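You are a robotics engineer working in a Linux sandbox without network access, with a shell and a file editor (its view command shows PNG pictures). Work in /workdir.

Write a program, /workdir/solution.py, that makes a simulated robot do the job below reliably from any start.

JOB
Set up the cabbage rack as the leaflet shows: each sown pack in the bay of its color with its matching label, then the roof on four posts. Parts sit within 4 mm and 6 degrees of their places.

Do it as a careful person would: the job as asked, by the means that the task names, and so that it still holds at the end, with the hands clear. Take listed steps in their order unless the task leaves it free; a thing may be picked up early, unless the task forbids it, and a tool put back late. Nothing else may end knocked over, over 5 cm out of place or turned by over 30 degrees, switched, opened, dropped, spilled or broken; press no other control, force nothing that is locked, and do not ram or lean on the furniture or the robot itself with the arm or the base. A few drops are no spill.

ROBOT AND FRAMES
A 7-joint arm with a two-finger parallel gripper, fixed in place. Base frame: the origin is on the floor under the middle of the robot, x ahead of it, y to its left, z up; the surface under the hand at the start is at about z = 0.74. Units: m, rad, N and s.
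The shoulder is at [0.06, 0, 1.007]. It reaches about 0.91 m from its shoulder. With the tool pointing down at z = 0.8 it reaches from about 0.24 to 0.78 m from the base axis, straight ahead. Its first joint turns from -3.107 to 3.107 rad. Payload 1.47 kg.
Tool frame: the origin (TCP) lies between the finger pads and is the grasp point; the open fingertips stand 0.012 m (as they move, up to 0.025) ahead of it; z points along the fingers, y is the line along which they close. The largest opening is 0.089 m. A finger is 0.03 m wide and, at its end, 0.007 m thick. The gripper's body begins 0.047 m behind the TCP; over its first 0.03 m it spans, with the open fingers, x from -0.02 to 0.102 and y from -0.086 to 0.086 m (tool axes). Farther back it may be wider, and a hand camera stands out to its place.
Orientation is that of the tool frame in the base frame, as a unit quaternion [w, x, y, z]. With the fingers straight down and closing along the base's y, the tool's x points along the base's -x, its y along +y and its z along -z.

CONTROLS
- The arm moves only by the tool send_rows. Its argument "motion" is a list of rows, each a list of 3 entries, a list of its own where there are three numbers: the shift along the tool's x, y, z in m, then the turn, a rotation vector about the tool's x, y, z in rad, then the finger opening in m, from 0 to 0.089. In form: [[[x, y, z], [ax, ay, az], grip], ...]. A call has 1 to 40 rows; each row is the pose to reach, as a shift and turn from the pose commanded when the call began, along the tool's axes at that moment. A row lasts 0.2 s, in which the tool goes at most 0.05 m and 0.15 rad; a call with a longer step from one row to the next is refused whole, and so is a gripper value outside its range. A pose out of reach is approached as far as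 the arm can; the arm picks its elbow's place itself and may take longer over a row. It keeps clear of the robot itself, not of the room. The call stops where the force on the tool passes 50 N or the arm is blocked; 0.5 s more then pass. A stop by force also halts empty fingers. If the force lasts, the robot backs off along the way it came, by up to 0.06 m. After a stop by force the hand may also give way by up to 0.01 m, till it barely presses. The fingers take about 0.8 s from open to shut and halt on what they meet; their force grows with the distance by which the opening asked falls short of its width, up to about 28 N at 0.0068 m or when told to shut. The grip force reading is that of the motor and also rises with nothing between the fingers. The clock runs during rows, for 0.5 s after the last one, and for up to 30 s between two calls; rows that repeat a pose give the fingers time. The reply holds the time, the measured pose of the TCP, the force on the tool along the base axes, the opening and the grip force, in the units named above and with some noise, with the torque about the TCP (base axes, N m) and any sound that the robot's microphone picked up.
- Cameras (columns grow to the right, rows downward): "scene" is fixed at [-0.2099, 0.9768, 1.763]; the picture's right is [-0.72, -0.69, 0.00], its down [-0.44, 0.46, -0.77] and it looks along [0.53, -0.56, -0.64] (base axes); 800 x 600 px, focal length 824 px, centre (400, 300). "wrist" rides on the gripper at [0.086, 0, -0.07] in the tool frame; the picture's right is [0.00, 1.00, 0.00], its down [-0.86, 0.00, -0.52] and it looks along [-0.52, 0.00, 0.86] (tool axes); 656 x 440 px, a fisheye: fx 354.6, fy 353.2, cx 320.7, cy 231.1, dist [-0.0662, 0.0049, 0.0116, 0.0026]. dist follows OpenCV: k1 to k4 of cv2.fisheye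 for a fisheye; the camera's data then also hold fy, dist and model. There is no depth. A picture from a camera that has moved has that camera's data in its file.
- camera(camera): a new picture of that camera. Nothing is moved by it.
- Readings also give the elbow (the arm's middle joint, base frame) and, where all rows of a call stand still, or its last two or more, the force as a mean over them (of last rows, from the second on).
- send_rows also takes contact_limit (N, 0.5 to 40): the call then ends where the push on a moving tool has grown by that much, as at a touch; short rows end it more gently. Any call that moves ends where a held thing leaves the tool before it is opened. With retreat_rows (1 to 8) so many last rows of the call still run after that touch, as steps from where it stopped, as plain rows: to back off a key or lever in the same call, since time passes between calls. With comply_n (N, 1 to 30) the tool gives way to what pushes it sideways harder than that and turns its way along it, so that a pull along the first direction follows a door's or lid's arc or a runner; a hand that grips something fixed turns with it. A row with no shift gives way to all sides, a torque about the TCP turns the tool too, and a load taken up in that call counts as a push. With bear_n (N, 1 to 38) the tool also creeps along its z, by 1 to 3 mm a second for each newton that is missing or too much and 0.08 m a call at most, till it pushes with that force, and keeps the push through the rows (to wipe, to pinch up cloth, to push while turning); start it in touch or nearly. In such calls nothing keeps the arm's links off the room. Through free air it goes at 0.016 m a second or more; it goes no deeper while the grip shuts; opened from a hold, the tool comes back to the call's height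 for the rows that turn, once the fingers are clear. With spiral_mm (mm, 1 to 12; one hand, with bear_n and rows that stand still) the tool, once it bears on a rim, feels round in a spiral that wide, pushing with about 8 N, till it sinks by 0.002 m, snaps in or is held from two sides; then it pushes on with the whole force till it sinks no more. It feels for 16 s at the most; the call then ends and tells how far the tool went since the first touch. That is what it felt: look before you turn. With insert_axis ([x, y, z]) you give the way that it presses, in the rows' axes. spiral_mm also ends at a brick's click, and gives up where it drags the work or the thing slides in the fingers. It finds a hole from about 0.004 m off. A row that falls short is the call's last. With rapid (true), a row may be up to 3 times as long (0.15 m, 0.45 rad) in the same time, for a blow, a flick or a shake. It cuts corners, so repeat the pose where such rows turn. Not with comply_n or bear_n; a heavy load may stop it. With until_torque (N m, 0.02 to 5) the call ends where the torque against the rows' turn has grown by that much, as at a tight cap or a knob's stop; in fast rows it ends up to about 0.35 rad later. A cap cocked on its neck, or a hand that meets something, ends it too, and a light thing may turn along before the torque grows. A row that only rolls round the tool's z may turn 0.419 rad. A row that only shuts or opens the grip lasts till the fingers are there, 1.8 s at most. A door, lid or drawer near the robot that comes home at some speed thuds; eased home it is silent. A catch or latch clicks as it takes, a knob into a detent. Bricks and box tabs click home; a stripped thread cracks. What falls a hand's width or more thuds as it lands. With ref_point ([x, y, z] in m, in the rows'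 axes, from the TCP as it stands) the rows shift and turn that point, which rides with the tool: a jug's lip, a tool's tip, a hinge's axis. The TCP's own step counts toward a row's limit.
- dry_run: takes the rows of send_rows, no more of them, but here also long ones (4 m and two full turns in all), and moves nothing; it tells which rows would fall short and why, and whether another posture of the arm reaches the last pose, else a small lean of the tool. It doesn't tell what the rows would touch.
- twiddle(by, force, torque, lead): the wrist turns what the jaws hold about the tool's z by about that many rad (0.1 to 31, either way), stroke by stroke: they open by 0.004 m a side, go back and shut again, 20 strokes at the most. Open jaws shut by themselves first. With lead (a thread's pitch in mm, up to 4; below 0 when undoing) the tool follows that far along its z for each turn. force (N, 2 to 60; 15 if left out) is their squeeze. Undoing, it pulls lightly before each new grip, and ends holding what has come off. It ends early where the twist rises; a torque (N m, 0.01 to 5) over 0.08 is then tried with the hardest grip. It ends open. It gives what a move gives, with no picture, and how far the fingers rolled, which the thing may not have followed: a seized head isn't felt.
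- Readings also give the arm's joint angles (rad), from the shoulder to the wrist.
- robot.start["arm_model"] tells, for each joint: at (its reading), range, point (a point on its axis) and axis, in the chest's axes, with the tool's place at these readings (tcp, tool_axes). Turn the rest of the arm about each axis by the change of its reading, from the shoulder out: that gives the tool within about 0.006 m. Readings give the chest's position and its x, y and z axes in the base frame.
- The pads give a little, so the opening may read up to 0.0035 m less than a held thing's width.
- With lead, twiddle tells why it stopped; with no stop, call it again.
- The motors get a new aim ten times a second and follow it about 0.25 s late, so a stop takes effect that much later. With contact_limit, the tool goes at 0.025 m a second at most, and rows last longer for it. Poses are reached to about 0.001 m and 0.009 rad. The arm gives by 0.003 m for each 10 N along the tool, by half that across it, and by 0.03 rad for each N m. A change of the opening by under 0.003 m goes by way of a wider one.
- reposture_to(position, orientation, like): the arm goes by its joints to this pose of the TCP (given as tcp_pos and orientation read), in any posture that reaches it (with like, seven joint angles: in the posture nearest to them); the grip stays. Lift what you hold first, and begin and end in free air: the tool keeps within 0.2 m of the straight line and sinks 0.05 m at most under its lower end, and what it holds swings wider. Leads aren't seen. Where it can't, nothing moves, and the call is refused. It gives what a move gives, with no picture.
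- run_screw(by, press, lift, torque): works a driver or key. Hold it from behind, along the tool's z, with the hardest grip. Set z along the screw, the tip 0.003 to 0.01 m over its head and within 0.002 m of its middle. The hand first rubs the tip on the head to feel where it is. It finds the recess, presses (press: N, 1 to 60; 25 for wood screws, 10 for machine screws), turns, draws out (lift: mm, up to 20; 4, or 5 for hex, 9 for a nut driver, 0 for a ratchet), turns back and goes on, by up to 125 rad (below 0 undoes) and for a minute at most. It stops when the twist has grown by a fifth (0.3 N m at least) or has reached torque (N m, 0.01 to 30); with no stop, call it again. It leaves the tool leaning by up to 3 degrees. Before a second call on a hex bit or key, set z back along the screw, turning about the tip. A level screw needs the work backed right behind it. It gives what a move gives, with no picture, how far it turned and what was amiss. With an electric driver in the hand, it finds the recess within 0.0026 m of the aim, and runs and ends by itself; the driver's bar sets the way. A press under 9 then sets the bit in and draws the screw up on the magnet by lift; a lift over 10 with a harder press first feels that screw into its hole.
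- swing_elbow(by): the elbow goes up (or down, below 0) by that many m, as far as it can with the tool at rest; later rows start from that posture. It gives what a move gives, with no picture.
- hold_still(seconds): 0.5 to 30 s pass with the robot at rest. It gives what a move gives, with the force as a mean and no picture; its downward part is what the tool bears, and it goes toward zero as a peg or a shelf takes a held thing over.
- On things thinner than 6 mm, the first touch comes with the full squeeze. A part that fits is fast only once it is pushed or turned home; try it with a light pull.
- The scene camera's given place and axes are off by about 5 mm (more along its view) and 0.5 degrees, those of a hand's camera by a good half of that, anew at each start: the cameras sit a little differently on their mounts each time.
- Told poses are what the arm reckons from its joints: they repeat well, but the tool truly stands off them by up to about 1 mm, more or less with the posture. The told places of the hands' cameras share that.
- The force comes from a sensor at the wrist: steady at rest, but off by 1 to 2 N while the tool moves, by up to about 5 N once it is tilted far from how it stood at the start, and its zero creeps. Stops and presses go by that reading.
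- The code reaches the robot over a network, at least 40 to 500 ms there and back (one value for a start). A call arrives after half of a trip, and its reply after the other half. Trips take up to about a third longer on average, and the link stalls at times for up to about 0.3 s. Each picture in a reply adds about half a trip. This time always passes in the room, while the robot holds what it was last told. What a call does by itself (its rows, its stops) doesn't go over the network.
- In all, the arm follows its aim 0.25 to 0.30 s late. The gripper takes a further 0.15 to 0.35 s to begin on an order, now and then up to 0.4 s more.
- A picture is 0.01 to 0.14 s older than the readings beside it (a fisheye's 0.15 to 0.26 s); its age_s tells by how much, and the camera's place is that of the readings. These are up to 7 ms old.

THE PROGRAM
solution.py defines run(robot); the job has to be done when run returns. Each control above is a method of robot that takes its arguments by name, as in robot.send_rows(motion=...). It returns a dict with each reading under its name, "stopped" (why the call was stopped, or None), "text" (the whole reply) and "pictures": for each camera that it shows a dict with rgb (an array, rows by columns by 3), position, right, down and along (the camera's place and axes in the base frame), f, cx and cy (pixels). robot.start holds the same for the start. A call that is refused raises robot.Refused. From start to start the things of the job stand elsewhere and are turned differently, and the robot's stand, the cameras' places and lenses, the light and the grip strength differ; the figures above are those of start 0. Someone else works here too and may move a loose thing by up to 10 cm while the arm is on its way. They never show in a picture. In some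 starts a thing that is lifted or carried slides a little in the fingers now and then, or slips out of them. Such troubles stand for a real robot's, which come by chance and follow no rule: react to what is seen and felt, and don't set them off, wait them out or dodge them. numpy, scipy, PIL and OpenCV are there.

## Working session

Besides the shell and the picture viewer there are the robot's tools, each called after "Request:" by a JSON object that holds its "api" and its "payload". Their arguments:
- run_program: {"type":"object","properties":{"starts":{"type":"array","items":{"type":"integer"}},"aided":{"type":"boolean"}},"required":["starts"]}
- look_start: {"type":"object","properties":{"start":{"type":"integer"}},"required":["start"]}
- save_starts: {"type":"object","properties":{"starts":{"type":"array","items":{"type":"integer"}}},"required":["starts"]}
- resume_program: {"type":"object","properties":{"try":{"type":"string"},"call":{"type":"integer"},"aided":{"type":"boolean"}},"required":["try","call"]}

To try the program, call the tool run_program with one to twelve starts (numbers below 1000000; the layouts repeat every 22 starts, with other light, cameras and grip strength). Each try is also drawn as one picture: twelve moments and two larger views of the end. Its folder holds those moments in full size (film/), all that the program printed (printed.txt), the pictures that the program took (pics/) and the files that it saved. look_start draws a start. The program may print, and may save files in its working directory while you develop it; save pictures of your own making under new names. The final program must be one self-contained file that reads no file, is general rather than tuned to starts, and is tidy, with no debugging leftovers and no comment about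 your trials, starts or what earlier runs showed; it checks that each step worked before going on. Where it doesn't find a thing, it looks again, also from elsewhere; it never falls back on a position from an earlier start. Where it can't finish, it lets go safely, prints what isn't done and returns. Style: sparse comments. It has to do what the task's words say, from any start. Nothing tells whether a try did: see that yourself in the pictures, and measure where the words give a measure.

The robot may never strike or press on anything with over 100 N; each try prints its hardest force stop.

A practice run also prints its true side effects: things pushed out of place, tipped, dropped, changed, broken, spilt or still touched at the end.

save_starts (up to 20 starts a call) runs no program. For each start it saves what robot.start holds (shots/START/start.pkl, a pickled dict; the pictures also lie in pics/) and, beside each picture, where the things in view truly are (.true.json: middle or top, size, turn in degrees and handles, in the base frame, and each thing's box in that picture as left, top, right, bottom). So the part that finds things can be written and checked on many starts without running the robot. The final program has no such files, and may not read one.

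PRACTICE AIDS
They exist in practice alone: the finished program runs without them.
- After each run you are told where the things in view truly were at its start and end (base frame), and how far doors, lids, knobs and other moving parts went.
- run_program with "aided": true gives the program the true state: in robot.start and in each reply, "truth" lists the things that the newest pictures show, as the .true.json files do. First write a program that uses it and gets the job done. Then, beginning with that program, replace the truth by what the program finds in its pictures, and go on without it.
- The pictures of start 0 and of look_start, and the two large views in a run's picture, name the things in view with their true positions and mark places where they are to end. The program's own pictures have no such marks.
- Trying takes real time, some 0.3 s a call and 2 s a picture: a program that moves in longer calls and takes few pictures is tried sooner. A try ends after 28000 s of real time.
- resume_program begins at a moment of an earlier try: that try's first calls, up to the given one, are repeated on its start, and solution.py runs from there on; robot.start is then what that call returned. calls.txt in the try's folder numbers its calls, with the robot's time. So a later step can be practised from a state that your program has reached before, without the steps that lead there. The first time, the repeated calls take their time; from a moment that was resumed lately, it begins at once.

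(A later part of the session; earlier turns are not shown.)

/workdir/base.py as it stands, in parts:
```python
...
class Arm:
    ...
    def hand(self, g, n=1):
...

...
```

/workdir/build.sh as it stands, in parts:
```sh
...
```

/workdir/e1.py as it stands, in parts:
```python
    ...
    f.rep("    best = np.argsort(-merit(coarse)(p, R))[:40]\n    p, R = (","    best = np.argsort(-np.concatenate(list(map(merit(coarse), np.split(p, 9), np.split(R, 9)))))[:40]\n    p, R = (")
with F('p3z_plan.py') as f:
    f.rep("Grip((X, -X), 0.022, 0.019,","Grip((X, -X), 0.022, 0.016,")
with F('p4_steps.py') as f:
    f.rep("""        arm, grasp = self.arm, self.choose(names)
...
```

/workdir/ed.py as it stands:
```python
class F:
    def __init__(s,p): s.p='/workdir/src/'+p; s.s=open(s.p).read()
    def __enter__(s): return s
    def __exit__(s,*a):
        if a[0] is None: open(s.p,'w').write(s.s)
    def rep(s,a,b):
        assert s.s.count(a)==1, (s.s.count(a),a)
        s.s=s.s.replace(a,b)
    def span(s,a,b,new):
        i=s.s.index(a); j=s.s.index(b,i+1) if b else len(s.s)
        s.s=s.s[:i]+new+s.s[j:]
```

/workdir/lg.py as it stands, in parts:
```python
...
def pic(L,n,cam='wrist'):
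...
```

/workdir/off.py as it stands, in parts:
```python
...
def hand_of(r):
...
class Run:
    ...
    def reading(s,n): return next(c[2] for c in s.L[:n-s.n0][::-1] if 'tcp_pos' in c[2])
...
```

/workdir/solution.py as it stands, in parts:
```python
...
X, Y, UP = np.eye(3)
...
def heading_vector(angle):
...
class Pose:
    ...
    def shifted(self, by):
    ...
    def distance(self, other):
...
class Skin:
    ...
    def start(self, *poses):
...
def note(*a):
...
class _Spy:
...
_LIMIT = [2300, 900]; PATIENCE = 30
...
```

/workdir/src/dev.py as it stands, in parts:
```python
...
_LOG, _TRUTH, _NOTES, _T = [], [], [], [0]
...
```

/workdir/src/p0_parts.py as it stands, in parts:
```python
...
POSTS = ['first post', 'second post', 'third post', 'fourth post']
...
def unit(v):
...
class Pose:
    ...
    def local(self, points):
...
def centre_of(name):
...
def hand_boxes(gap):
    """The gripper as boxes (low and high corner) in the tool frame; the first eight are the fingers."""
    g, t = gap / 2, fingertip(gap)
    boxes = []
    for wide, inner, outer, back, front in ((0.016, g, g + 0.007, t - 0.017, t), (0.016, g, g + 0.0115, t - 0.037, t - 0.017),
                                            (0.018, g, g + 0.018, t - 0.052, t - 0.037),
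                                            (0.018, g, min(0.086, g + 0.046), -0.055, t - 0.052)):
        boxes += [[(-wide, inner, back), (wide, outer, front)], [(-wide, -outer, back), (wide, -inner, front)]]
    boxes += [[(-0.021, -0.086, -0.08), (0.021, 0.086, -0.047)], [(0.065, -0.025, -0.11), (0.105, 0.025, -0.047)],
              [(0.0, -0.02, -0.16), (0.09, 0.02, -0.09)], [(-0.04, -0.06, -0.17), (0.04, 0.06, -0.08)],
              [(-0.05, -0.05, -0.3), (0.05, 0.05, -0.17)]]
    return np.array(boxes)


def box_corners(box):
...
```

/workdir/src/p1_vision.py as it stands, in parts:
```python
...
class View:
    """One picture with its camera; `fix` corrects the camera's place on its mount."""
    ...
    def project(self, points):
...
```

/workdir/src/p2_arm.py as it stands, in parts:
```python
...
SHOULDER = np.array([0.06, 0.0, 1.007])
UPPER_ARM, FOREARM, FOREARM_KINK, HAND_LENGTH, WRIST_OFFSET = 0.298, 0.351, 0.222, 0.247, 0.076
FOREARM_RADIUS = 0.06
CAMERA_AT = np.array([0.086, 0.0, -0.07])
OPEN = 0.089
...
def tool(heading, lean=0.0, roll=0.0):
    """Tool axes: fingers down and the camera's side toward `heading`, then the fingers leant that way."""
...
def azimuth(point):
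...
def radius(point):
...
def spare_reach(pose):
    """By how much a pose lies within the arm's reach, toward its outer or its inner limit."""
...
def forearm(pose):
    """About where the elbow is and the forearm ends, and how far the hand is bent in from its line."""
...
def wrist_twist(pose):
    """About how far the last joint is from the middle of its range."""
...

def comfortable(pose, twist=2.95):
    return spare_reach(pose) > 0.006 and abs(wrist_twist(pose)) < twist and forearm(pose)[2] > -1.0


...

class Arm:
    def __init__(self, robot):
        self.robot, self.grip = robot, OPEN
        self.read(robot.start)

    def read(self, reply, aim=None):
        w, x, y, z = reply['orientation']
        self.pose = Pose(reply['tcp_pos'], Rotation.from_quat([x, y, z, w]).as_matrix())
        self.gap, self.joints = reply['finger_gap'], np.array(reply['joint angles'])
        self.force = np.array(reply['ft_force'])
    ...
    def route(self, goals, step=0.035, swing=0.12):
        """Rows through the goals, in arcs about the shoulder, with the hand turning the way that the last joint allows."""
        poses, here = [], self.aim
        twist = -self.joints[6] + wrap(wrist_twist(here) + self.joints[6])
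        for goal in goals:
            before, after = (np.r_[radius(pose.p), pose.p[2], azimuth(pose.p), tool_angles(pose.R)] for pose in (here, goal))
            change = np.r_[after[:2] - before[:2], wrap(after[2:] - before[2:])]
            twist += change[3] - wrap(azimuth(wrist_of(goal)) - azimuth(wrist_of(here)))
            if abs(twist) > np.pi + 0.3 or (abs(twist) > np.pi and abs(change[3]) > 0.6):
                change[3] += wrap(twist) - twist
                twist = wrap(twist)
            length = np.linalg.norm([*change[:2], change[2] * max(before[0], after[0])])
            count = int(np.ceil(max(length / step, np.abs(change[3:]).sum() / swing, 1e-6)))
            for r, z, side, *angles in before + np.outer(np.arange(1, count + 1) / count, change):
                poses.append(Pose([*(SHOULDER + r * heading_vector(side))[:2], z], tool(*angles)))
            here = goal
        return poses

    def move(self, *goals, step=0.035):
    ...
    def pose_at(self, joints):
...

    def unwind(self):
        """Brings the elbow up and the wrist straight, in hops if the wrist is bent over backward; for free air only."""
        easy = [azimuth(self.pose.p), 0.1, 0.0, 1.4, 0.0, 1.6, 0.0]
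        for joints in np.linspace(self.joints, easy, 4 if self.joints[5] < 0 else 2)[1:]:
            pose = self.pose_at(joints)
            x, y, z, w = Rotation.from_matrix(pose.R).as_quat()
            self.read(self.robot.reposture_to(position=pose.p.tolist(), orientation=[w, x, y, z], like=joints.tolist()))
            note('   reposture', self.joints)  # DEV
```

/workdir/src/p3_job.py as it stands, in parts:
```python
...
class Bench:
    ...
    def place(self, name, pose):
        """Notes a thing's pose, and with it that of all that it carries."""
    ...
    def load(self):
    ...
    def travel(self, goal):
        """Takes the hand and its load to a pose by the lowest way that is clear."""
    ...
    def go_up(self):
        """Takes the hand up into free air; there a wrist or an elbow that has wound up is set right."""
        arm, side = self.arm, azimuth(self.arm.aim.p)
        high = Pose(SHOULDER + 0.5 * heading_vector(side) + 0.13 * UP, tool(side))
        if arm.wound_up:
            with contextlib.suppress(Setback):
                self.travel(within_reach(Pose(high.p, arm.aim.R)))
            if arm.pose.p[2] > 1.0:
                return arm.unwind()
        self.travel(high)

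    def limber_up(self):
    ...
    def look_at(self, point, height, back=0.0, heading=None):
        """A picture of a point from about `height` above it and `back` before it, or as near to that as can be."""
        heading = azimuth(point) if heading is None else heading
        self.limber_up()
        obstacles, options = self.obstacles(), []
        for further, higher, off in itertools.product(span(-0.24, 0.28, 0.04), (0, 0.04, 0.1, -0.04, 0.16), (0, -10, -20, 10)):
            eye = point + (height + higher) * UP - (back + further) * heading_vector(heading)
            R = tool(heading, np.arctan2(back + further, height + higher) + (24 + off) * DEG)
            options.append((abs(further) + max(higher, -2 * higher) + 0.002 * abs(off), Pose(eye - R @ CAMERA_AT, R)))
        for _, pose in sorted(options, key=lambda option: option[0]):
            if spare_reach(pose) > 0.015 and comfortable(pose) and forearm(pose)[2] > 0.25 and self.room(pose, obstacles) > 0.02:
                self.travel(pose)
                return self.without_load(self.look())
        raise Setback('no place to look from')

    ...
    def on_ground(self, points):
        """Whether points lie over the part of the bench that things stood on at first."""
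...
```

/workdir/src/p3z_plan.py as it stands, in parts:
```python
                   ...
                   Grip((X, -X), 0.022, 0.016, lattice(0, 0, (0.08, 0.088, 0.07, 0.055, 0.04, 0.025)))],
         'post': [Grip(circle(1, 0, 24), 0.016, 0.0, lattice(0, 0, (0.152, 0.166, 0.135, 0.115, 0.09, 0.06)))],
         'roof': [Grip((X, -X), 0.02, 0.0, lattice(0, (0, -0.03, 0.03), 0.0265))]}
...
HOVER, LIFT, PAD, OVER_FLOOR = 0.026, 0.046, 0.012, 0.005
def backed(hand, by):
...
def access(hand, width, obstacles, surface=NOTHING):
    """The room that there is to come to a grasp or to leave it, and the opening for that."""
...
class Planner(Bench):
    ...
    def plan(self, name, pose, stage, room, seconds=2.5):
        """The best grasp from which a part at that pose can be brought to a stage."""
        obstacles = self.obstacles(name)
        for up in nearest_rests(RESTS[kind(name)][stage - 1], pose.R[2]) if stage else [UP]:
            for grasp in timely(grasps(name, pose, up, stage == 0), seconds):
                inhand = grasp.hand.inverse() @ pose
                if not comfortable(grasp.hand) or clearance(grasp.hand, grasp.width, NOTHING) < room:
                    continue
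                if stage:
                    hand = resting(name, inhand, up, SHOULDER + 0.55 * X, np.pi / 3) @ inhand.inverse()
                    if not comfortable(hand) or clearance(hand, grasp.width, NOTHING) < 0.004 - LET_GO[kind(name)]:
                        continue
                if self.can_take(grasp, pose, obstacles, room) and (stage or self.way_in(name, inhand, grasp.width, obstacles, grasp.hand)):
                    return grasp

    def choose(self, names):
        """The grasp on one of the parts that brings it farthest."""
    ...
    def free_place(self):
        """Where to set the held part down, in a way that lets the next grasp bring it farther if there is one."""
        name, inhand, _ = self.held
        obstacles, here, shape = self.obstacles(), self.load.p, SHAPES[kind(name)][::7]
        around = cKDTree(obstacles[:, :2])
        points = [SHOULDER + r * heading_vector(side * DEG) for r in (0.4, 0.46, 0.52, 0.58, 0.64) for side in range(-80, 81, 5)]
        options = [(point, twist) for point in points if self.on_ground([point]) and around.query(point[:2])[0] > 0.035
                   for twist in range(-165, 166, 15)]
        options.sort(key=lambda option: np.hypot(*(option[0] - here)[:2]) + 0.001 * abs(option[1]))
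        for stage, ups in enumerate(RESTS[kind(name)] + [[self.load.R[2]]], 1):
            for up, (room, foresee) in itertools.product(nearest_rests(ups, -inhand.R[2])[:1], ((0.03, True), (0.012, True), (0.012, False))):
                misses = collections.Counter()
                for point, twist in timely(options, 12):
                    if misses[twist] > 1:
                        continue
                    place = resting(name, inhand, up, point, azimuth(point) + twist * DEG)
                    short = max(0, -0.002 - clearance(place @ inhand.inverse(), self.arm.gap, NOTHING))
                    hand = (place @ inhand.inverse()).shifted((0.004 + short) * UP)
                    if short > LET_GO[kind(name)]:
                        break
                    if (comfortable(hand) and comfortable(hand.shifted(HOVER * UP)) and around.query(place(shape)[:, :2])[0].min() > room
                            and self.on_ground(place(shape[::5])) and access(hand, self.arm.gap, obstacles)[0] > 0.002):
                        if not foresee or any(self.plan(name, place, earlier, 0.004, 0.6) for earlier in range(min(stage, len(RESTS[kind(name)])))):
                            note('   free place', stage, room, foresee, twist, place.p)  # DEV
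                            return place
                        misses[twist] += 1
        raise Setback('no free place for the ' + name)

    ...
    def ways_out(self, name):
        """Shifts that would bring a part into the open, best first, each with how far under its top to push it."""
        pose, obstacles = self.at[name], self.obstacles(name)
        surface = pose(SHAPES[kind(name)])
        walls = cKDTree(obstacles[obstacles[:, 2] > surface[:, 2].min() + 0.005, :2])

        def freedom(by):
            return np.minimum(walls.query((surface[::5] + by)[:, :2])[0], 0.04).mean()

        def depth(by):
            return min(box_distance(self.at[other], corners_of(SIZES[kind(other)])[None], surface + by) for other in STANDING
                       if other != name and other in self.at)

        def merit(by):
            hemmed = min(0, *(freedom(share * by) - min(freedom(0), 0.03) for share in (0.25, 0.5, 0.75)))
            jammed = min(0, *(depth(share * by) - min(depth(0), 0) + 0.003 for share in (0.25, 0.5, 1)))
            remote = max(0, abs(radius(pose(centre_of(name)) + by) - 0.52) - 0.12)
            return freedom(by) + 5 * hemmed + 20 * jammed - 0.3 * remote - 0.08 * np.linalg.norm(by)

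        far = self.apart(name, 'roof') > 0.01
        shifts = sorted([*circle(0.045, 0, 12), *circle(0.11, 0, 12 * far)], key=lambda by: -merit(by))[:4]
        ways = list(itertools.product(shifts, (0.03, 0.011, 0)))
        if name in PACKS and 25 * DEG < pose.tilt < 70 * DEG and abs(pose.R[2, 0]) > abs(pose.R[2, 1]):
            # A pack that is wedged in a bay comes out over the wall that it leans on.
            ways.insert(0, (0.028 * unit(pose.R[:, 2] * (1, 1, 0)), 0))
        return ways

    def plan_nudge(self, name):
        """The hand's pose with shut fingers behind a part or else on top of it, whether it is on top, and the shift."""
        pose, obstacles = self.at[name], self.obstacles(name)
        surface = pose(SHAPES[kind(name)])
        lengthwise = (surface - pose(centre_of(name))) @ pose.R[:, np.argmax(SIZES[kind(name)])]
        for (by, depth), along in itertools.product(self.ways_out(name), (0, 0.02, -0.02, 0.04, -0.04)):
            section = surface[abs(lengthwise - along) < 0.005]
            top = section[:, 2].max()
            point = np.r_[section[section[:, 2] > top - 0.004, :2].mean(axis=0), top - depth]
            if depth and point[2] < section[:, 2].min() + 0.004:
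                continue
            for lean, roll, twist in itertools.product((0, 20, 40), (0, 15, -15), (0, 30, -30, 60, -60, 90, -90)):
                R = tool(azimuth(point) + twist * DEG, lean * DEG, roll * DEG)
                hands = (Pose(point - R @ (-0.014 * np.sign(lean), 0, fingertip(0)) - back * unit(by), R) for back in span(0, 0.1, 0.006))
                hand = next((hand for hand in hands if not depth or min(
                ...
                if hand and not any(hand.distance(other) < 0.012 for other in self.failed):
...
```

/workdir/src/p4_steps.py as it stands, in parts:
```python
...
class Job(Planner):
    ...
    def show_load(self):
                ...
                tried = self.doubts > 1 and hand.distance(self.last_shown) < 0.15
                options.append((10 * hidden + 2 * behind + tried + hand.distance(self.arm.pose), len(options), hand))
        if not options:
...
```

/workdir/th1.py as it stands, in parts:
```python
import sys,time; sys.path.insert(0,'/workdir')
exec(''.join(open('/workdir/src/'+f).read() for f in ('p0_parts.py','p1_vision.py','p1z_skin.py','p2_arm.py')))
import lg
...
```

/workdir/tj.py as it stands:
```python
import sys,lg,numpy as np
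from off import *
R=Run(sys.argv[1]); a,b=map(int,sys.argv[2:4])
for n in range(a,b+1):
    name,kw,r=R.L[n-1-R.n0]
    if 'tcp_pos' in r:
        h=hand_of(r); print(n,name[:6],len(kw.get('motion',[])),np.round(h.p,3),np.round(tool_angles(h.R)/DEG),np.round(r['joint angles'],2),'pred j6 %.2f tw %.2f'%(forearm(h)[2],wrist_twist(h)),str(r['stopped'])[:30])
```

```bash
cd /workdir && grep -vE "measure|searched|seated|own edges" runs/032_start92/notes.txt | tail -32 | head -20 | cut -c1-250; python3 tj.py 032_start92 415 440 | cut -c1-170
```

```text
417 818s    confirm yellow label 0.745 [-1.07 0.518 0] T[-1.1 -0.3 -0.0 y-0.0 t90]
417 818s STEP pick ['yellow label']
417 818s    plan yellow label 0 0.004 [-0 33.7 86.9] [-126 32 -0] 0.022 True
420 826s    confirm yellow label 0.742 [4.01 0.159 0] T[3.1 -0.3 -0.0 y-0.2 t90]
424 834s    gripped yellow label 0.022 [0 -0.5 0.6] [0.541 -0.0878 -5.28]
425 836s STEP carry
426 845s    STOP None [0.477 -0.0124 0.92] [0.479 -0.0079 0.921] [0.1 -0.7 0.6] 0.022 [-0.618 0.953 1.26 1.52 2.24 -1.65 -3.06]
426 845s SETBACK the arm was stopped on its way
428 847s    STOP None [0.475 -0.012 0.929] [0.477 -0.0124 0.96] [0 -0.6 0.4] 0.0144 [-0.621 0.935 1.27 1.52 2.25 -1.66 -3.06]
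430 848s STEP carry
431 849s    STOP None [0.475 -0.012 0.931] [0.56 -0.0145 1.14] [0.2 -0.5 0.4] 0.0155 [-0.621 0.934 1.27 1.52 2.25 -1.66 -3.06]
432 850s    STOP None [0.483 -0.011 0.953] [0.56 -0.0145 1.14] [0 -0.5 0.4] 0.0155 [-0.604 0.88 1.23 1.45 2.32 -1.66 -3.06]
432 850s SETBACK the arm was stopped on its way
433 851s LOST yellow label [0.516 0.0089 0.869]
434 852s    STOP None [0.482 -0.0103 0.957] [0.483 -0.011 0.992] [0.1 -0.7 0.4] 0.0155 [-0.604 0.874 1.24 1.45 2.32 -1.66 -3.06]
435 853s    STOP None [0.481 -0.0107 0.96] [0.483 -0.011 0.992] [0.1 -0.6 0.4] 0.0155 [-0.618 0.859 1.25 1.46 2.33 -1.66 -3.06]
436 853s STEP find_again yellow label
437 854s    STOP None [0.482 -0.0101 0.963] [0.56 -0.0127 1.14] [0 -0.6 0.3] 0.0155 [-0.611 0.86 1.24 1.45 2.33 -1.66 -3.05]
438 856s    STOP None [0.489 -0.0094 0.983] [0.56 -0.0127 1.14] [0.1 -0.7 0.5] 0.0155 [-0.583 0.805 1.18 1.37 2.4 -1.65 -3.06]
438 856s SETBACK the arm was stopped on its way
415 send_r 3 [ 0.475 -0.183  0.769] [55. 28. -0.] [-0.36  0.34 -0.22  2.27  0.91  0.74 -2.28] pred j6 0.48 tw 1.63 None
416 send_r 6 [ 0.463 -0.198  0.804] [55. 28. -0.] [-0.38  0.25 -0.27  2.28  0.81  0.81 -2.22] pred j6 0.61 tw 1.68 None
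418 send_r 3 [ 0.463 -0.198  0.804] [55. 28. -0.] [-0.38  0.25 -0.27  2.28  0.81  0.81 -2.22] pred j6 0.60 tw 1.68 None
419 send_r 29 [ 0.526 -0.11   0.809] [-126.   32.   -0.] [ 0.04  1.06 -0.08  1.06  2.76 -1.38 -0.81] pred j6 1.08 tw -2.19 None
421 send_r 3 [ 0.527 -0.116  0.799] [-126.   32.   -0.] [ 0.03  1.08 -0.08  1.05  2.76 -1.36 -0.81] pred j6 1.06 tw -2.18 None
422 send_r 6 [ 0.518 -0.128  0.775] [-126.   32.   -0.] [ 0.01  1.09 -0.08  1.12  2.74 -1.29 -0.8 ] pred j6 0.98 tw -2.16 None
423 send_r 7 [ 0.518 -0.128  0.769] [-126.   32.   -0.] [ 0.01  1.1  -0.08  1.11  2.74 -1.28 -0.79] pred j6 0.97 tw -2.16 stopped in row 6: the force on
424 send_r 3 [ 0.518 -0.128  0.769] [-126.   32.   -0.] [ 0.01  1.1  -0.08  1.11  2.74 -1.28 -0.79] pred j6 0.97 tw -2.16 None
425 send_r 8 [ 0.517 -0.127  0.815] [-126.   32.   -0.] [ 0.    1.01 -0.06  1.14  2.73 -1.34 -0.81] pred j6 1.07 tw -2.16 None
426 send_r 40 [ 0.477 -0.012  0.92 ] [ 37. -17.  -0.] [-0.62  0.95  1.26  1.52  2.24 -1.65 -3.06] pred j6 1.25 tw 0.58 None
427 hold_s 0 [ 0.477 -0.012  0.92 ] [ 37. -17.  -0.] [-0.62  0.95  1.26  1.52  2.24 -1.65 -3.06] pred j6 1.25 tw 0.58 None
428 send_r 4 [ 0.475 -0.012  0.929] [ 37. -17.  -1.] [-0.62  0.94  1.27  1.52  2.25 -1.66 -3.06] pred j6 1.27 tw 0.57 None
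429 send_r 3 [ 0.475 -0.012  0.929] [ 37. -17.  -1.] [-0.62  0.94  1.27  1.53  2.25 -1.66 -3.06] pred j6 1.27 tw 0.57 stopped in row 1: the held thi
431 send_r 9 [ 0.475 -0.012  0.931] [ 37. -17.  -1.] [-0.62  0.93  1.27  1.52  2.25 -1.66 -3.06] pred j6 1.27 tw 0.57 None
432 send_r 11 [ 0.483 -0.011  0.952] [ 32. -15.  -1.] [-0.6   0.88  1.23  1.45  2.32 -1.66 -3.06] pred j6 1.31 tw 0.51 None
433 hold_s 0 [ 0.483 -0.011  0.952] [ 32. -15.  -1.] [-0.6   0.88  1.23  1.45  2.32 -1.66 -3.06] pred j6 1.31 tw 0.51 None
434 send_r 4 [ 0.482 -0.01   0.956] [ 32. -15.  -1.] [-0.6   0.87  1.24  1.44  2.32 -1.66 -3.06] pred j6 1.32 tw 0.51 None
435 send_r 3 [ 0.481 -0.011  0.96 ] [ 32. -14.  -1.] [-0.62  0.86  1.25  1.46  2.33 -1.66 -3.06] pred j6 1.31 tw 0.51 None
437 send_r 8 [ 0.482 -0.01   0.962] [ 32. -14.  -1.] [-0.61  0.86  1.24  1.44  2.33 -1.66 -3.05] pred j6 1.33 tw 0.50 None
438 send_r 10 [ 0.489 -0.009  0.983] [ 28. -12.  -1.] [-0.58  0.8   1.18  1.37  2.4  -1.65 -3.06] pred j6 1.35 tw 0.45 None
439 hold_s 0 [ 0.489 -0.01   0.982] [ 28. -12.  -1.] [-0.58  0.8   1.18  1.37  2.4  -1.65 -3.06] pred j6 1.35 tw 0.45 None
440 send_r 4 [ 0.489 -0.009  0.986] [ 28. -12.  -1.] [-0.58  0.8   1.18  1.36  2.4  -1.66 -3.06] pred j6 1.36 tw 0.45 None
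```

```bash
cd /workdir && grep -vE "measure|searched|seated|own edges" runs/032_start98/notes.txt | grep -B7 -A3 -m1 "no way there" | cut -c1-250; n=$(grep -m1 "no way there" runs/032_start98/notes.txt | cut -d' ' -f1); python3 tj.py 032_start98 $((n-12)) $((n+1)) | cut -c1-150; echo; grep -vE "measure|searched|seated|own edges" runs/032_start88/notes.txt | grep -B12 -A1 "LOST.*\[0.2" | cut -c1-220
```

```text
251 498s    confirm green label 0.833 [-0.622 0.533 0] T[-1.6 1.1 0.0 y0.3 t90]
256 508s    gripped green label 0.022 [-0.3 -0.8 0.4] [1.01 -0.356 -5.64]
257 511s STEP carry
257 511s    free place 1 0.03 True -30 [0.118 0.474 0.741]
258 516s    STOP None [0.164 0.392 0.844] [0.128 0.486 0.795] [-0.3 -0.7 0.2] 0.022 [-0.042 -0.346 1.54 2.51 2.94 -0.021 -2.39]
258 516s SETBACK the arm was stopped on its way
261 519s STEP carry
262 522s SETBACK it found no way there; nothing moved
264 523s STEP carry
265 525s SETBACK it found no way there; nothing moved
267 527s STEP carry
250 send_r 20 [0.466 0.195 0.805] [129.  40.   0.] [ 0.53  0.47 -0.4   2.01  0.81  1.26 -2.59] pred j6 1.03 tw 2.10 None
252 send_r 3 [0.46  0.202 0.796] [128.  40.   0.] [ 0.55  0.48 -0.38  2.03  0.83  1.23 -2.6 ] pred j6 0.99 tw 2.09 None
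253 send_r 6 [0.449 0.216 0.775] [128.  40.   0.] [ 0.56  0.5  -0.35  2.06  0.87  1.17 -2.62] pred j6 0.90 tw 2.06 None
254 send_r 3 [0.449 0.216 0.775] [128.  40.   0.] [ 0.56  0.5  -0.35  2.06  0.87  1.17 -2.62] pred j6 0.90 tw 2.06 None
255 send_r 7 [0.45  0.216 0.768] [128.  40.   0.] [ 0.55  0.52 -0.35  2.05  0.88  1.16 -2.62] pred j6 0.89 tw 2.06 stopped in row 7: the force on
256 send_r 3 [0.45  0.216 0.769] [128.  40.   0.] [ 0.55  0.52 -0.35  2.05  0.88  1.16 -2.62] pred j6 0.89 tw 2.06 None
257 send_r 8 [0.45  0.216 0.814] [128.  40.   0.] [ 0.56  0.41 -0.36  2.06  0.81  1.22 -2.54] pred j6 0.99 tw 2.06 None
258 send_r 23 [0.164 0.392 0.844] [60. 40. -0.] [-0.04 -0.35  1.54  2.51  2.94 -0.02 -2.39] pred j6 -0.40 tw -0.42 None
259 hold_s 0 [0.164 0.392 0.844] [60. 40. -0.] [-0.04 -0.35  1.54  2.51  2.94 -0.02 -2.39] pred j6 -0.40 tw -0.42 None
260 send_r 4 [0.165 0.391 0.884] [60. 40. -0.] [ 0.27 -0.3   1.23  2.48  2.85 -0.15 -2.35] pred j6 -0.20 tw -0.41 None
262 send_r 10 [0.189 0.482 1.137] [60. 40. -0.] [ 0.81  0.05  0.7   1.56  2.74 -0.93 -2.55] pred j6 0.64 tw -0.38 None
263 hold_s 0 [0.189 0.482 1.137] [60. 40. -0.] [ 0.81  0.05  0.7   1.56  2.74 -0.93 -2.55] pred j6 0.63 tw -0.38 None

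197 394s SABOTAGE row 6 of 8
199 398s    STOP sabotage [0.415 -0.216 0.867] [0.416 -0.216 0.867] [-0.3 0.8 0.5] 0.0021 [-0.176 -0.031 -0.37 2.39 -0.012 0.787 1.54]
199 398s SETBACK the arm was stopped on its way
202 401s STEP carry
206 410s    shown 0.905 [1.1 -0.036 2.6 -0.0532 9.24 -4.64] 0 [9.49 -0.82 -23.4] [-0.0783 5.14 0.331] T[-0.2 1.9 45.9 y0.1 t1] T[-0.4 6.8 22.3 y-0.3 t1]!tilt5
206 410s STEP carry
208 413s    held label -25 T[13.8 13.4 43.9 y-3.2 t22]!tilt1
212 420s    shown 0.832 [1.65 -0.0644 1.21 -0.0974 9.04 -6.64] 0 [-17.8 -0.006 10.4] [-0.0076 -13.2 0.0138] T[9.5 -16.9 45.4 y2.5 t21]!tilt0 T[8.5 -10.6 54.4 y2.4 t21]!tilt13
212 420s STEP carry
214 423s    held label -25 T[25.8 -20.3 38.3 y10.9 t40]!tilt0
216 430s    SOUND ['thud, thud']
216 430s SETBACK the arm was stopped on its way
217 432s LOST purple label [0.281 -0.0875 0.839]
219 433s STEP find_again purple label
```

```bash
cd /workdir && python3 - <<'E'
from ed import F
with F('p2_arm.py') as f:
    f.rep("""def comfortable(pose, twist=2.95):
    return spare_reach(pose) > 0.006 and abs(wrist_twist(pose)) < twist and forearm(pose)[2] > -1.0
""","""def comfortable(pose, twist=2.95, bend=-1.0):
    return spare_reach(pose) > 0.006 and abs(wrist_twist(pose)) < twist and forearm(pose)[2] > bend
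""")
    f.rep("""class Arm:
""","""def arc(start, end, step, swing):
    \"\"\"Poses in even steps between two that are given by radius, height, azimuth and the tool's angles.\"\"\"
    change = end - start
    length = np.linalg.norm([*change[:2], change[2] * max(start[0], end[0])])
    count = int(np.ceil(max(length / step, np.abs(change[3:]).sum() / swing, 1e-6)))
    return [Pose([*(SHOULDER + r * heading_vector(side))[:2], z], tool(*angles))
            for r, z, side, *angles in np.linspace(start, end, count + 1)[1:]]


class Arm:
""")
    f.span("            length = np.linalg.norm([*change[:2], change[2] * max(before[0]","            here = goal","""            leg = arc(before, before + change, step, swing)
            if abs(change[3]) > 0.6 and min(forearm(pose)[2] for pose in leg) < WELL_BENT:
                # A leaning hand that swings through the forearm's line flips the wrist over, so it turns upright.
                upright = [(before + change * (way, way, way, turned, 0, 0)) * (1, 1, 1, 1, 0, 0) for way, turned in ((0.2, 0), (0.8, 1))]
                stops = [before, *upright, before + change]
                leg = [pose for start, end in zip(stops, stops[1:]) for pose in arc(start, end, step, swing)]
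            poses += leg
""")
    f.rep("FOREARM_RADIUS = 0.06\n","FOREARM_RADIUS, WELL_BENT = 0.06, 0.25\n")
    f.span("    def unwind(self):",None,'''    def reposture(self, joints):
        pose = self.pose_at(joints)
        x, y, z, w = Rotation.from_matrix(pose.R).as_quat()
        self.read(self.robot.reposture_to(position=pose.p.tolist(), orientation=[w, x, y, z], like=joints.tolist()))
        note('   reposture', self.joints)  # DEV

    def unwind(self):
        """Raises the arm from the shoulder if it is low; then brings the elbow up and the wrist straight, in hops if need be."""
        if self.pose.p[2] < 1.05:
            self.reposture(self.joints - (1.1 - self.pose.p[2]) / radius(self.pose.p) * np.eye(7)[1])
        for hops in (3 if self.joints[5] < 0 else 1, 2, 5, 8):
            with contextlib.suppress(self.robot.Refused):
                for joints in np.linspace(self.joints, [azimuth(self.pose.p), 0.1, 0.0, 1.4, 0.0, 1.6, 0.0], hops + 1)[1:]:
                    self.reposture(joints)
                return
            note('   refused', hops)  # DEV


''')
with F('p3_job.py') as f:
    f.rep("""            if arm.pose.p[2] > 1.0:
                return arm.unwind()
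        self.travel(high)
""","""            return arm.unwind()
        self.travel(high)
""")
    f.rep("comfortable(pose) and forearm(pose)[2] > 0.25 and","comfortable(pose, bend=WELL_BENT) and")
with F('p3z_plan.py') as f:
    f.rep("                if not comfortable(grasp.hand) or clearance","                if not comfortable(grasp.hand, bend=WELL_BENT if room > 0.003 else -1.0) or clearance")
    f.rep("""                    if (comfortable(hand) and comfortable(hand.shifted(HOVER * UP)) and around.query(place(shape)[:, :2])[0].min() > room
                            and self.on_ground(place(shape[::5])) and access(hand, self.arm.gap, obstacles)[0] > 0.002):
""","""                    ways = hand, hand.shifted(HOVER * UP), backed(hand, 0.06)
                    if (all(comfortable(at, bend=WELL_BENT if room > 0.02 else -1.0) for at in ways)
                            and around.query(place(shape)[:, :2])[0].min() > room and self.on_ground(place(shape[::5]))
                            and access(hand, self.arm.gap, obstacles)[0] > 0.002):
""")
with F('p4_steps.py') as f:
    f.rep("options.append((10 * hidden + 2 * behind + tried + hand.distance(self.arm.pose), len(options), hand))",
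          "risk = tried + 1.5 * (not self.on_ground([load.p]))\n                options.append((10 * hidden + 2 * behind + risk + hand.distance(self.arm.pose), len(options), hand))")
E
cat > test_unwind.py <<'E'

def run(robot):
    job = Job(_Spy(robot)); arm = job.arm; _LIMIT.append(time.time())
    try:
        arm.move(Pose([.55, 0, 1.15], tool(0)))
        for target in ([0.81, .05, .7, 1.56, 2.74, -0.93, -2.55], [-0.62, 0.7, 1.26, 1.52, 2.25, -1.6, -3.0], [0.2, .1, .1, 1.5, -2.8, -1.3, 2.5], [0.27, -0.5, 1.23, 2.0, 2.85, -0.15, -2.35]):
            target = np.array(target); note('target', target, arm.pose_at(target).p)
            for hops in (3, 2, 4, 5, 7):
                try:
                    for j in np.linspace(arm.joints, target, hops + 1)[1:]: arm.reposture(j)
                    break
                except robot.Refused as e: note('no', hops, e)
            note('UNWIND', arm.joints, arm.pose.p)
            try: arm.unwind()
            except robot.Refused as e: note('refused raise', e)
            note('END', arm.joints, arm.pose.p, arm.wound_up)
    finally:
        open('notes.txt', 'w').write('\n'.join(_NOTES) + '\n')
E
./build.sh && cat test_unwind.py >> solution.py
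```

```text
2214 solution.py
```

Request:
{"api": "run_program", "payload": {"starts": [0], "aided": true}}

```text
start 0: the program ran to its end; ended at 62 s after 31 calls; force stops 0; side effects: none; picture: runs/033_start0/film.png
truly, at the start (base frame, m): rack base middle [0.547, 0.089, 0.76], turned -95.0 degrees; green cell pack middle [0.6, 0.431, 0.769], turned 80.0 degrees; green stake label middle [0.403, -0.245, 0.796], turned -119.0 degrees; red cell pack middle [0.388, 0.521, 0.769], turned 84.0 degrees; red stake label middle [0.45, -0.161, 0.796], turned -119.0 degrees; yellow cell pack middle [0.659, 0.564, 0.769], turned 53.0 degrees; yellow stake label middle [0.387, -0.273, 0.796], turned -119.0 degrees; blue cell pack middle [0.582, 0.323, 0.769], turned -81.0 degrees; blue stake label middle [0.432, -0.187, 0.796], turned -119.0 degrees; purple cell pack middle [0.427, 0.364, 0.769], turned 177.0 degrees; purple stake label middle [0.416, -0.215, 0.796], turned -119.0 degrees; roof post middle [0.624, -0.166, 0.849], turned -68.0 degrees; roof post middle [0.642, -0.21, 0.849], turned -68.0 degrees; roof post middle [0.66, -0.255, 0.849], turned -68.0 degrees; roof post middle [0.678, -0.299, 0.849], turned -68.0 degrees; rack roof middle [0.347, 0.103, 0.757], turned -90.0 degrees
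truly, at the end (base frame, m): rack base middle [0.547, 0.089, 0.76], turned -95.0 degrees; green cell pack middle [0.6, 0.431, 0.769], turned 80.0 degrees; green stake label middle [0.403, -0.245, 0.796], turned -119.0 degrees; red cell pack middle [0.388, 0.521, 0.769], turned 84.0 degrees; red stake label middle [0.45, -0.161, 0.796], turned -119.0 degrees; yellow cell pack middle [0.659, 0.564, 0.769], turned 53.0 degrees; yellow stake label middle [0.387, -0.273, 0.796], turned -119.0 degrees; blue cell pack middle [0.582, 0.323, 0.769], turned -81.0 degrees; blue stake label middle [0.432, -0.187, 0.796], turned -119.0 degrees; purple cell pack middle [0.427, 0.364, 0.769], turned 177.0 degrees; purple stake label middle [0.416, -0.215, 0.796], turned -119.0 degrees; roof post middle [0.624, -0.166, 0.849], turned -68.0 degrees; roof post middle [0.642, -0.21, 0.849], turned -68.0 degrees; roof post middle [0.66, -0.255, 0.849], turned -68.0 degrees; rack roof middle [0.347, 0.103, 0.757], turned -90.0 degrees
```

```bash
cd /workdir && cut -c1-140 runs/033_start0/notes.txt; cat tg.py
```

```text
1 6s target [0.81 0.05 0.7 1.56 2.74 -0.93 -2.55] [0.189 0.482 1.14]
2 9s    reposture [-0.065 0.082 0.593 1.47 0.876 0.771 -0.833]
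3 12s    reposture [0.387 0.065 0.625 1.51 1.85 -0.072 -1.74]
4 14s    reposture [0.822 0.045 0.691 1.57 2.73 -0.927 -2.54]
4 14s UNWIND [0.822 0.045 0.691 1.57 2.73 -0.927 -2.54] [0.189 0.481 1.14]
5 16s    reposture [0.948 0.065 0.501 1.5 1.85 -0.091 -1.73]
6 19s    reposture [1.14 0.082 0.236 1.46 0.911 0.757 -0.846]
7 21s    reposture [1.15 0.099 0.171 1.4 -0.012 1.6 0.01]
7 21s END [1.15 0.099 0.171 1.4 -0.012 1.6 0.01] [0.191 0.487 1.15] False
7 21s target [-0.62 0.7 1.26 1.52 2.25 -1.6 -3] [0.494 -0.0125 1]
8 23s    reposture [0.579 0.298 0.51 1.44 0.747 0.543 -0.997]
9 26s    reposture [-0.024 0.496 0.887 1.49 1.49 -0.529 -1.98]
10 28s    reposture [-0.625 0.695 1.26 1.53 2.25 -1.59 -3]
10 28s UNWIND [-0.625 0.695 1.26 1.53 2.25 -1.59 -3] [0.494 -0.012 1]
11 29s    reposture [-0.628 0.476 1.27 1.53 2.25 -1.59 -3]
12 31s    reposture [-0.384 0.344 0.796 1.48 1.52 -0.524 -2]
13 34s    reposture [-0.222 0.225 0.424 1.44 0.747 0.536 -0.998]
14 36s    reposture [-0.033 0.101 0.016 1.4 0 1.6 0.003]
14 36s END [-0.033 0.101 0.016 1.4 0 1.6 0.003] [0.564 -0.0088 1.15] False
14 36s target [0.2 0.1 0.1 1.5 -2.8 -1.3 2.5] [0.428 0.203 1.12]
15 38s    reposture [0.099 0.103 -0.014 1.43 -0.923 0.634 0.827]
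16 40s    reposture [0.206 0.093 -0.023 1.5 -1.78 -0.335 1.59]
17 42s    reposture [0.232 0.093 0.059 1.51 -2.79 -1.29 2.49]
17 42s UNWIND [0.232 0.093 0.059 1.51 -2.79 -1.29 2.49] [0.428 0.203 1.12]
18 44s    reposture [0.201 0.103 0.178 1.45 -1.94 -0.321 1.74]
19 46s    reposture [0.387 0.096 0.049 1.44 -0.937 0.635 0.838]
20 49s    reposture [0.351 0.099 0.168 1.4 -0.017 1.6 0.012]
20 49s END [0.351 0.099 0.168 1.4 -0.017 1.6 0.012] [0.501 0.243 1.15] False
20 49s target [0.27 -0.5 1.23 2 2.85 -0.15 -2.35] [0.0939 0.549 1.14]
21 51s    reposture [0.346 -0.096 0.504 1.59 0.93 1.02 -0.768]
22 53s    reposture [0.309 -0.293 0.869 1.8 1.89 0.426 -1.57]
22 53s no 3 it found no way there; nothing moved
22 53s no 2 it found no way there; nothing moved
23 55s    reposture [0.283 -0.354 0.97 1.85 2.15 0.286 -1.77]
23 55s no 4 it found no way there; nothing moved
24 56s    reposture [0.283 -0.38 1.02 1.88 2.29 0.201 -1.9]
24 56s no 5 it found no way there; nothing moved
25 58s    reposture [0.286 -0.391 1.05 1.89 2.38 0.147 -1.98]
25 58s no 7 it found no way there; nothing moved
25 58s UNWIND [0.286 -0.391 1.05 1.89 2.38 0.147 -1.98] [0.156 0.588 1.28]
26 62s    reposture [1.3 0.101 0.117 1.4 -0.012 1.6 0.012]
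26 62s END [1.3 0.101 0.117 1.4 -0.012 1.6 0.012] [0.141 0.497 1.15] False
from off import *
import collections
def why(j,name,stage,room=.002):
    pose=j.at[name]; obstacles=j.obstacles(name); C=collections.Counter()
    for up in nearest_rests(RESTS[kind(name)][stage-1],pose.R[2]) if stage else [UP]:
        for g in grasps(name,pose,up,stage==0):
            inhand=g.hand.inverse()@pose; k='w%.3f '%g.width
            if not comfortable(g.hand): C[k+'uncomf']+=1; continue
            if clearance(g.hand,g.width,NOTHING)<room: C[k+'table']+=1; continue
            if stage:
                hand=resting(name,inhand,up,SHOULDER+.55*X,np.pi/3)@inhand.inverse()
                if not comfortable(hand) or clearance(hand,g.width,NOTHING)<.004: C[k+'rest']+=1; continue
            if not j.can_take(g,pose,obstacles,room): C[k+'take']+=1; continue
            if not stage and not j.way_in(name,inhand,g.width,obstacles,g.hand): C[k+'wayin']+=1; continue
            C[k+'ok']+=1
    return dict(C)
if __name__=='__main__':
  for a in sys.argv[1:]:
    r,n,name=a.split(','); j=Run(r).job(int(n)); name=name.replace('_',' ')
    for st in (0,1): print(a,st,why(j,name,st))
```

```bash
cd /workdir && for s in 93 97; do grep -E "hunted.*post|STEP pick.*post|nudge" runs/032_start$s/notes.txt | tail -7 | head -5 | cut -c1-160; done; a=$(grep -m1 "nudge.*post" runs/032_start93/notes.txt); b=$(grep -m1 "nudge.*post" runs/032_start97/notes.txt); echo $a; echo $b; python3 tg.py 032_start93,$(echo $a | awk '{print $1","$4"_"$5}') 032_start97,$(echo $b | awk '{print $1","$4"_"$5}'); python3 lg.py 032_start93 $(( ${a%% *} - 2 )) x1; cp tmp/_0.png tmp/p93.png; python3 lg.py 032_start97 $(( ${b%% *} - 2 )) x1; python3 mont.py tmp/a.png 2 1 tmp/p93.png tmp/_0.png
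```

```text
519 992s    nudge first post [0.624 0.301 0.773] [21.3 20 -0] False [0.0225 -0.039 0]
536 1026s    hunted first post 0.597 [0.672 0.183 0.748] [0.866 0.5 -0] T[0.8 1.9 -0.3 y0.6 t90]
536 1026s STEP pick ['first post', 'second post', 'third post', 'fourth post']
538 1033s    nudge first post [0.667 0.206 0.78] [78.5 0 -15] True [0 0.045 0]
555 1072s    hunted first post 0.605 [0.673 0.229 0.748] [-1 0 0] T[0.7 2.8 0.0 y-0.1 t90]
402 799s    nudge second post [0.527 -0.0305 0.783] [-2.85 40 15] True [-0.0225 -0.039 0]
421 840s    hunted second post 0.761 [0.569 -0.0222 0.748] [-0.966 0.259 -0] T[2.3 1.8 -0.3 y-0.3 t90]
421 840s STEP pick ['second post', 'first post']
424 855s STEP pick ['second post', 'first post']
426 864s STEP pick ['second post', 'first post']
398 722s nudge first post [0.619 0.28 0.773] [-40.5 20 0] False [0.0225 -0.039 0]
366 720s nudge second post [0.564 -0.0347 0.783] [-3.12 40 15] True [-0.039 -0.0225 0]
032_start93,398,first_post 0 {'w0.016 take': 63, 'w0.016 uncomf': 52, 'w0.016 table': 359}
032_start93,398,first_post 1 {'w0.016 take': 287, 'w0.016 table': 2534, 'w0.016 uncomf': 170, 'w0.016 rest': 301}
032_start97,366,second_post 0 {'w0.016 take': 20, 'w0.016 uncomf': 124, 'w0.016 table': 190}
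032_start97,366,second_post 1 {'w0.016 take': 136, 'w0.016 table': 1571, 'w0.016 uncomf': 1305, 'w0.016 rest': 144}
```

View /workdir/tmp/a.png

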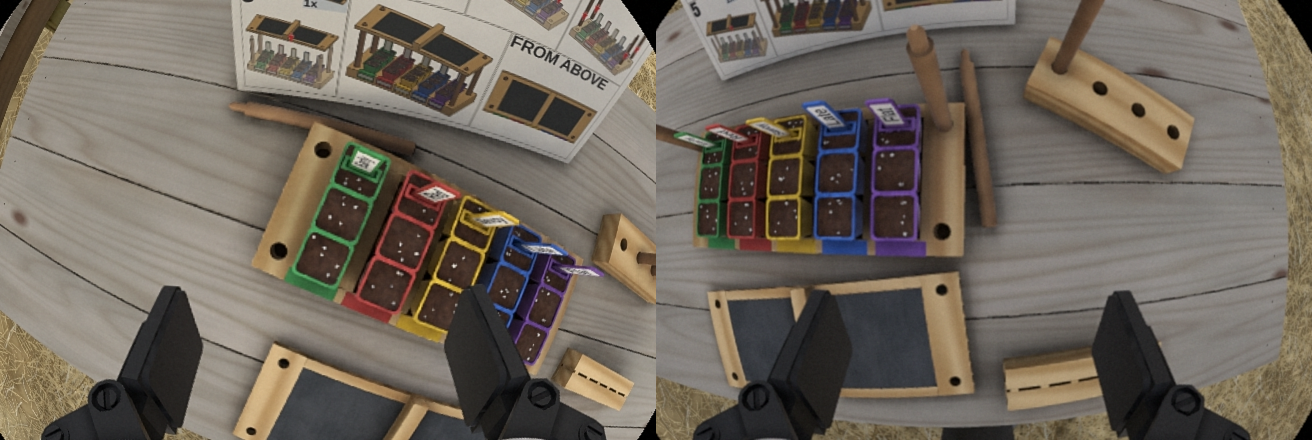

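```bash
cd /workdir && python3 - <<'E'
from off import *
import glob
ims=[]
for d in sorted(glob.glob('runs/032_start*')):
    r=Run(d.split('/')[-1])
    for i,c in enumerate(r.L):
        if c[0]=='camera' and 'scene' in c[2]['pictures'] and i>0:
            rd=r.reading(i+1+r.n0); h=hand_of(rd)
            p=lg.pic(r.L,i+1,'scene'); v=View(p,np.array([128.,128,128]),np.zeros(6),h,rd['finger_gap'])
            face=abs(unit(v.camera.p-h.p)@h.R[:,0])
            ims.append((face,rd['finger_gap'],v,h,p['rgb']))
ims=[x for x in ims if x[1]<.03]; ims.sort(key=lambda x:-x[0]); out=[]
for face,gap,v,h,rgb in ims[:12:4]:
    k=4; c=v.project(h([0,0,-.07])); M=np.array([[k,0,260-c[0]*k],[0,k,260-c[1]*k]]); im=cv2.warpAffine(rgb[...,::-1].copy(),M,(520,520))
    for b in hand_boxes(gap)[[6,7,8]]:
        uv=v.project(h(box_corners(b)))@M[:,:2].T+M[:,2]; cv2.polylines(im,[cv2.convexHull(np.int32(uv))],True,(255,0,255),1)
    out.append(im); print(face,gap)
cv2.imwrite('tmp/a.png',np.hstack(out))
E
```

```text
0.7809952486979074 0.002
0.5385887967952849 0.016
0.1814699684237242 0.0099
```

View /workdir/tmp/a.png

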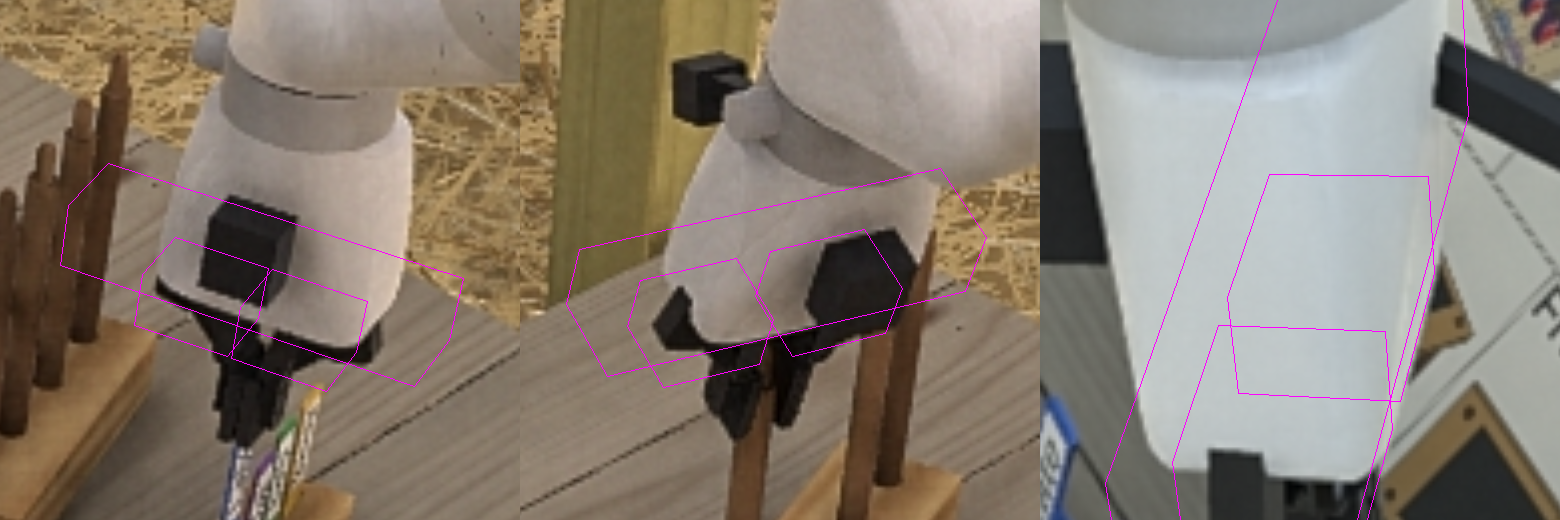

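```bash
cd /workdir && python3 - <<'E'
from ed import F
with F('p0_parts.py') as f:
    f.rep("""    boxes += [[(-0.021, -0.086, -0.08), (0.021, 0.086, -0.047)],""","""    knuckle = min(0.086, g + 0.058)
    boxes += [[(-0.021, -knuckle, -0.08), (0.021, knuckle, -0.047)],""")
with F('p3z_plan.py') as f:
    f.rep("(0.152, 0.166, 0.135, 0.115, 0.09, 0.06)","(0.152, 0.166, 0.135, 0.115, 0.09, 0.06, 0.177, 0.035, 0.012)")
    f.rep("""        ways = list(itertools.product(shifts, (0.03, 0.011, 0)))
""","""        ways = list(itertools.product(shifts, (0.03, 0.011, 0)))
        if name in POSTS:
            # A post rolls out from under a finger.
            ways.sort(key=lambda way: not way[1])
""")
    f.rep("(0, 0.02, -0.02, 0.04, -0.04)):\n            section","alongs):\n            section")
    f.rep("""        for (by, depth), along in itertools.product(self.ways_out(name), alongs""","""        alongs = (0, 0.04, -0.04, 0.07, -0.07, 0.092, -0.092) if name in POSTS else (0, 0.02, -0.02, 0.04, -0.04)
        for (by, depth), along in itertools.product(self.ways_out(name), alongs""")
E
cat > tp.py <<'E'
from off import *
import glob,re
for d in ('032_start93','032_start97'):
    r=Run(d)
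    for l in open('runs/'+d+'/notes.txt'):
        m=re.match(r'(\d+) \d+s +nudge (\w+ post)',l)
        if m:
            j=r.job(int(m[1])); j.failed=[]; name=m[2]; _NOTES.clear(); t=time.process_time()
            g=j.choose([name]); print(d,m[1],np.round(j.at[name](centre_of(name)),3),np.round(j.at[name].R[:,2],1),_NOTES[-1][9:] if g else None,end=' ')
            if not g:
                try: h,top,by=j.plan_nudge(name); print('nudge',np.round(j.at[name].local(h.p),3),top,np.round(by,3),end=' ')
                except Setback as e: print(e,end=' ')
            print('%.0fs'%(time.process_time()-t))
E
python3 tp.py
```

```text
Traceback (most recent call last):
  File "/workdir/tp.py", line 8, in <module>
    j=r.job(int(m[1])); j.failed=[]; name=m[2]; _NOTES.clear(); t=time.process_time()
                                                ^^^^^^
NameError: name '_NOTES' is not defined
```

```bash
cd /workdir && sed -i 's/^from off import \*/from off import *\nfrom off import _NOTES/' tp.py && python3 tp.py
```

```text
032_start93 398 [0.655 0.211 0.748] [-0.1  1.  -0. ] lan first post 1 0.002 [-24.8 6.66 148] [94.6 16 0] 0.016 True 3s
032_start93 415 [0.664 0.202 0.748] [-0.1  1.   0. ] None nudge [-0.023 -0.011  0.225] False [-0.    -0.045  0.   ] 6s
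032_start93 434 [0.666 0.247 0.748] [-0.1  1.   0. ] None nudge [-0.021 -0.002  0.231] False [-0.    -0.045  0.   ] 5s
032_start93 451 [0.667 0.203 0.748] [-0.1  1.  -0. ] None nudge [ 0.012 -0.018  0.228] False [-0.    -0.045  0.   ] 6s
032_start93 468 [0.665 0.246 0.748] [-0.1  1.  -0. ] None nudge [-0.021 -0.003  0.233] False [-0.    -0.045  0.   ] 5s
032_start93 485 [0.669 0.214 0.748] [-0.  1.  0.] None nudge [-0.007 -0.032  0.145] True [-0.    -0.045  0.   ] 12s
032_start93 502 [0.677 0.175 0.748] [-0.  1. -0.] None nudge [ 0.03  -0.02   0.107] True [-0.   -0.11  0.  ] 12s
032_start93 519 [0.657 0.211 0.748] [-0.  1.  0.] lan first post 1 0.002 [12.9 -22.3 148] [91.9 16 0] 0.016 True 3s
032_start93 538 [0.672 0.183 0.748] [ 0.  1. -0.] None nudge [ 0.035 -0.011  0.198] False [ 0.023 -0.039  0.   ] 11s
032_start97 366 [ 0.592 -0.026  0.748] [1.  0.1 0. ] lan second post 1 0.004 [-0 -23.1 153] [4.53 -4 0] 0.016 True 0s
032_start97 385 [ 0.58  -0.025  0.748] [1. 0. 0.] lan second post 1 0.004 [0 -23.1 167] [1.59 -4 0] 0.016 True 0s
032_start97 402 [ 0.575 -0.024  0.748] [ 1. -0. -0.] lan second post 1 0.004 [-23.1 -0 167] [-0.0996 -4 -0] 0.016 True 0s
```

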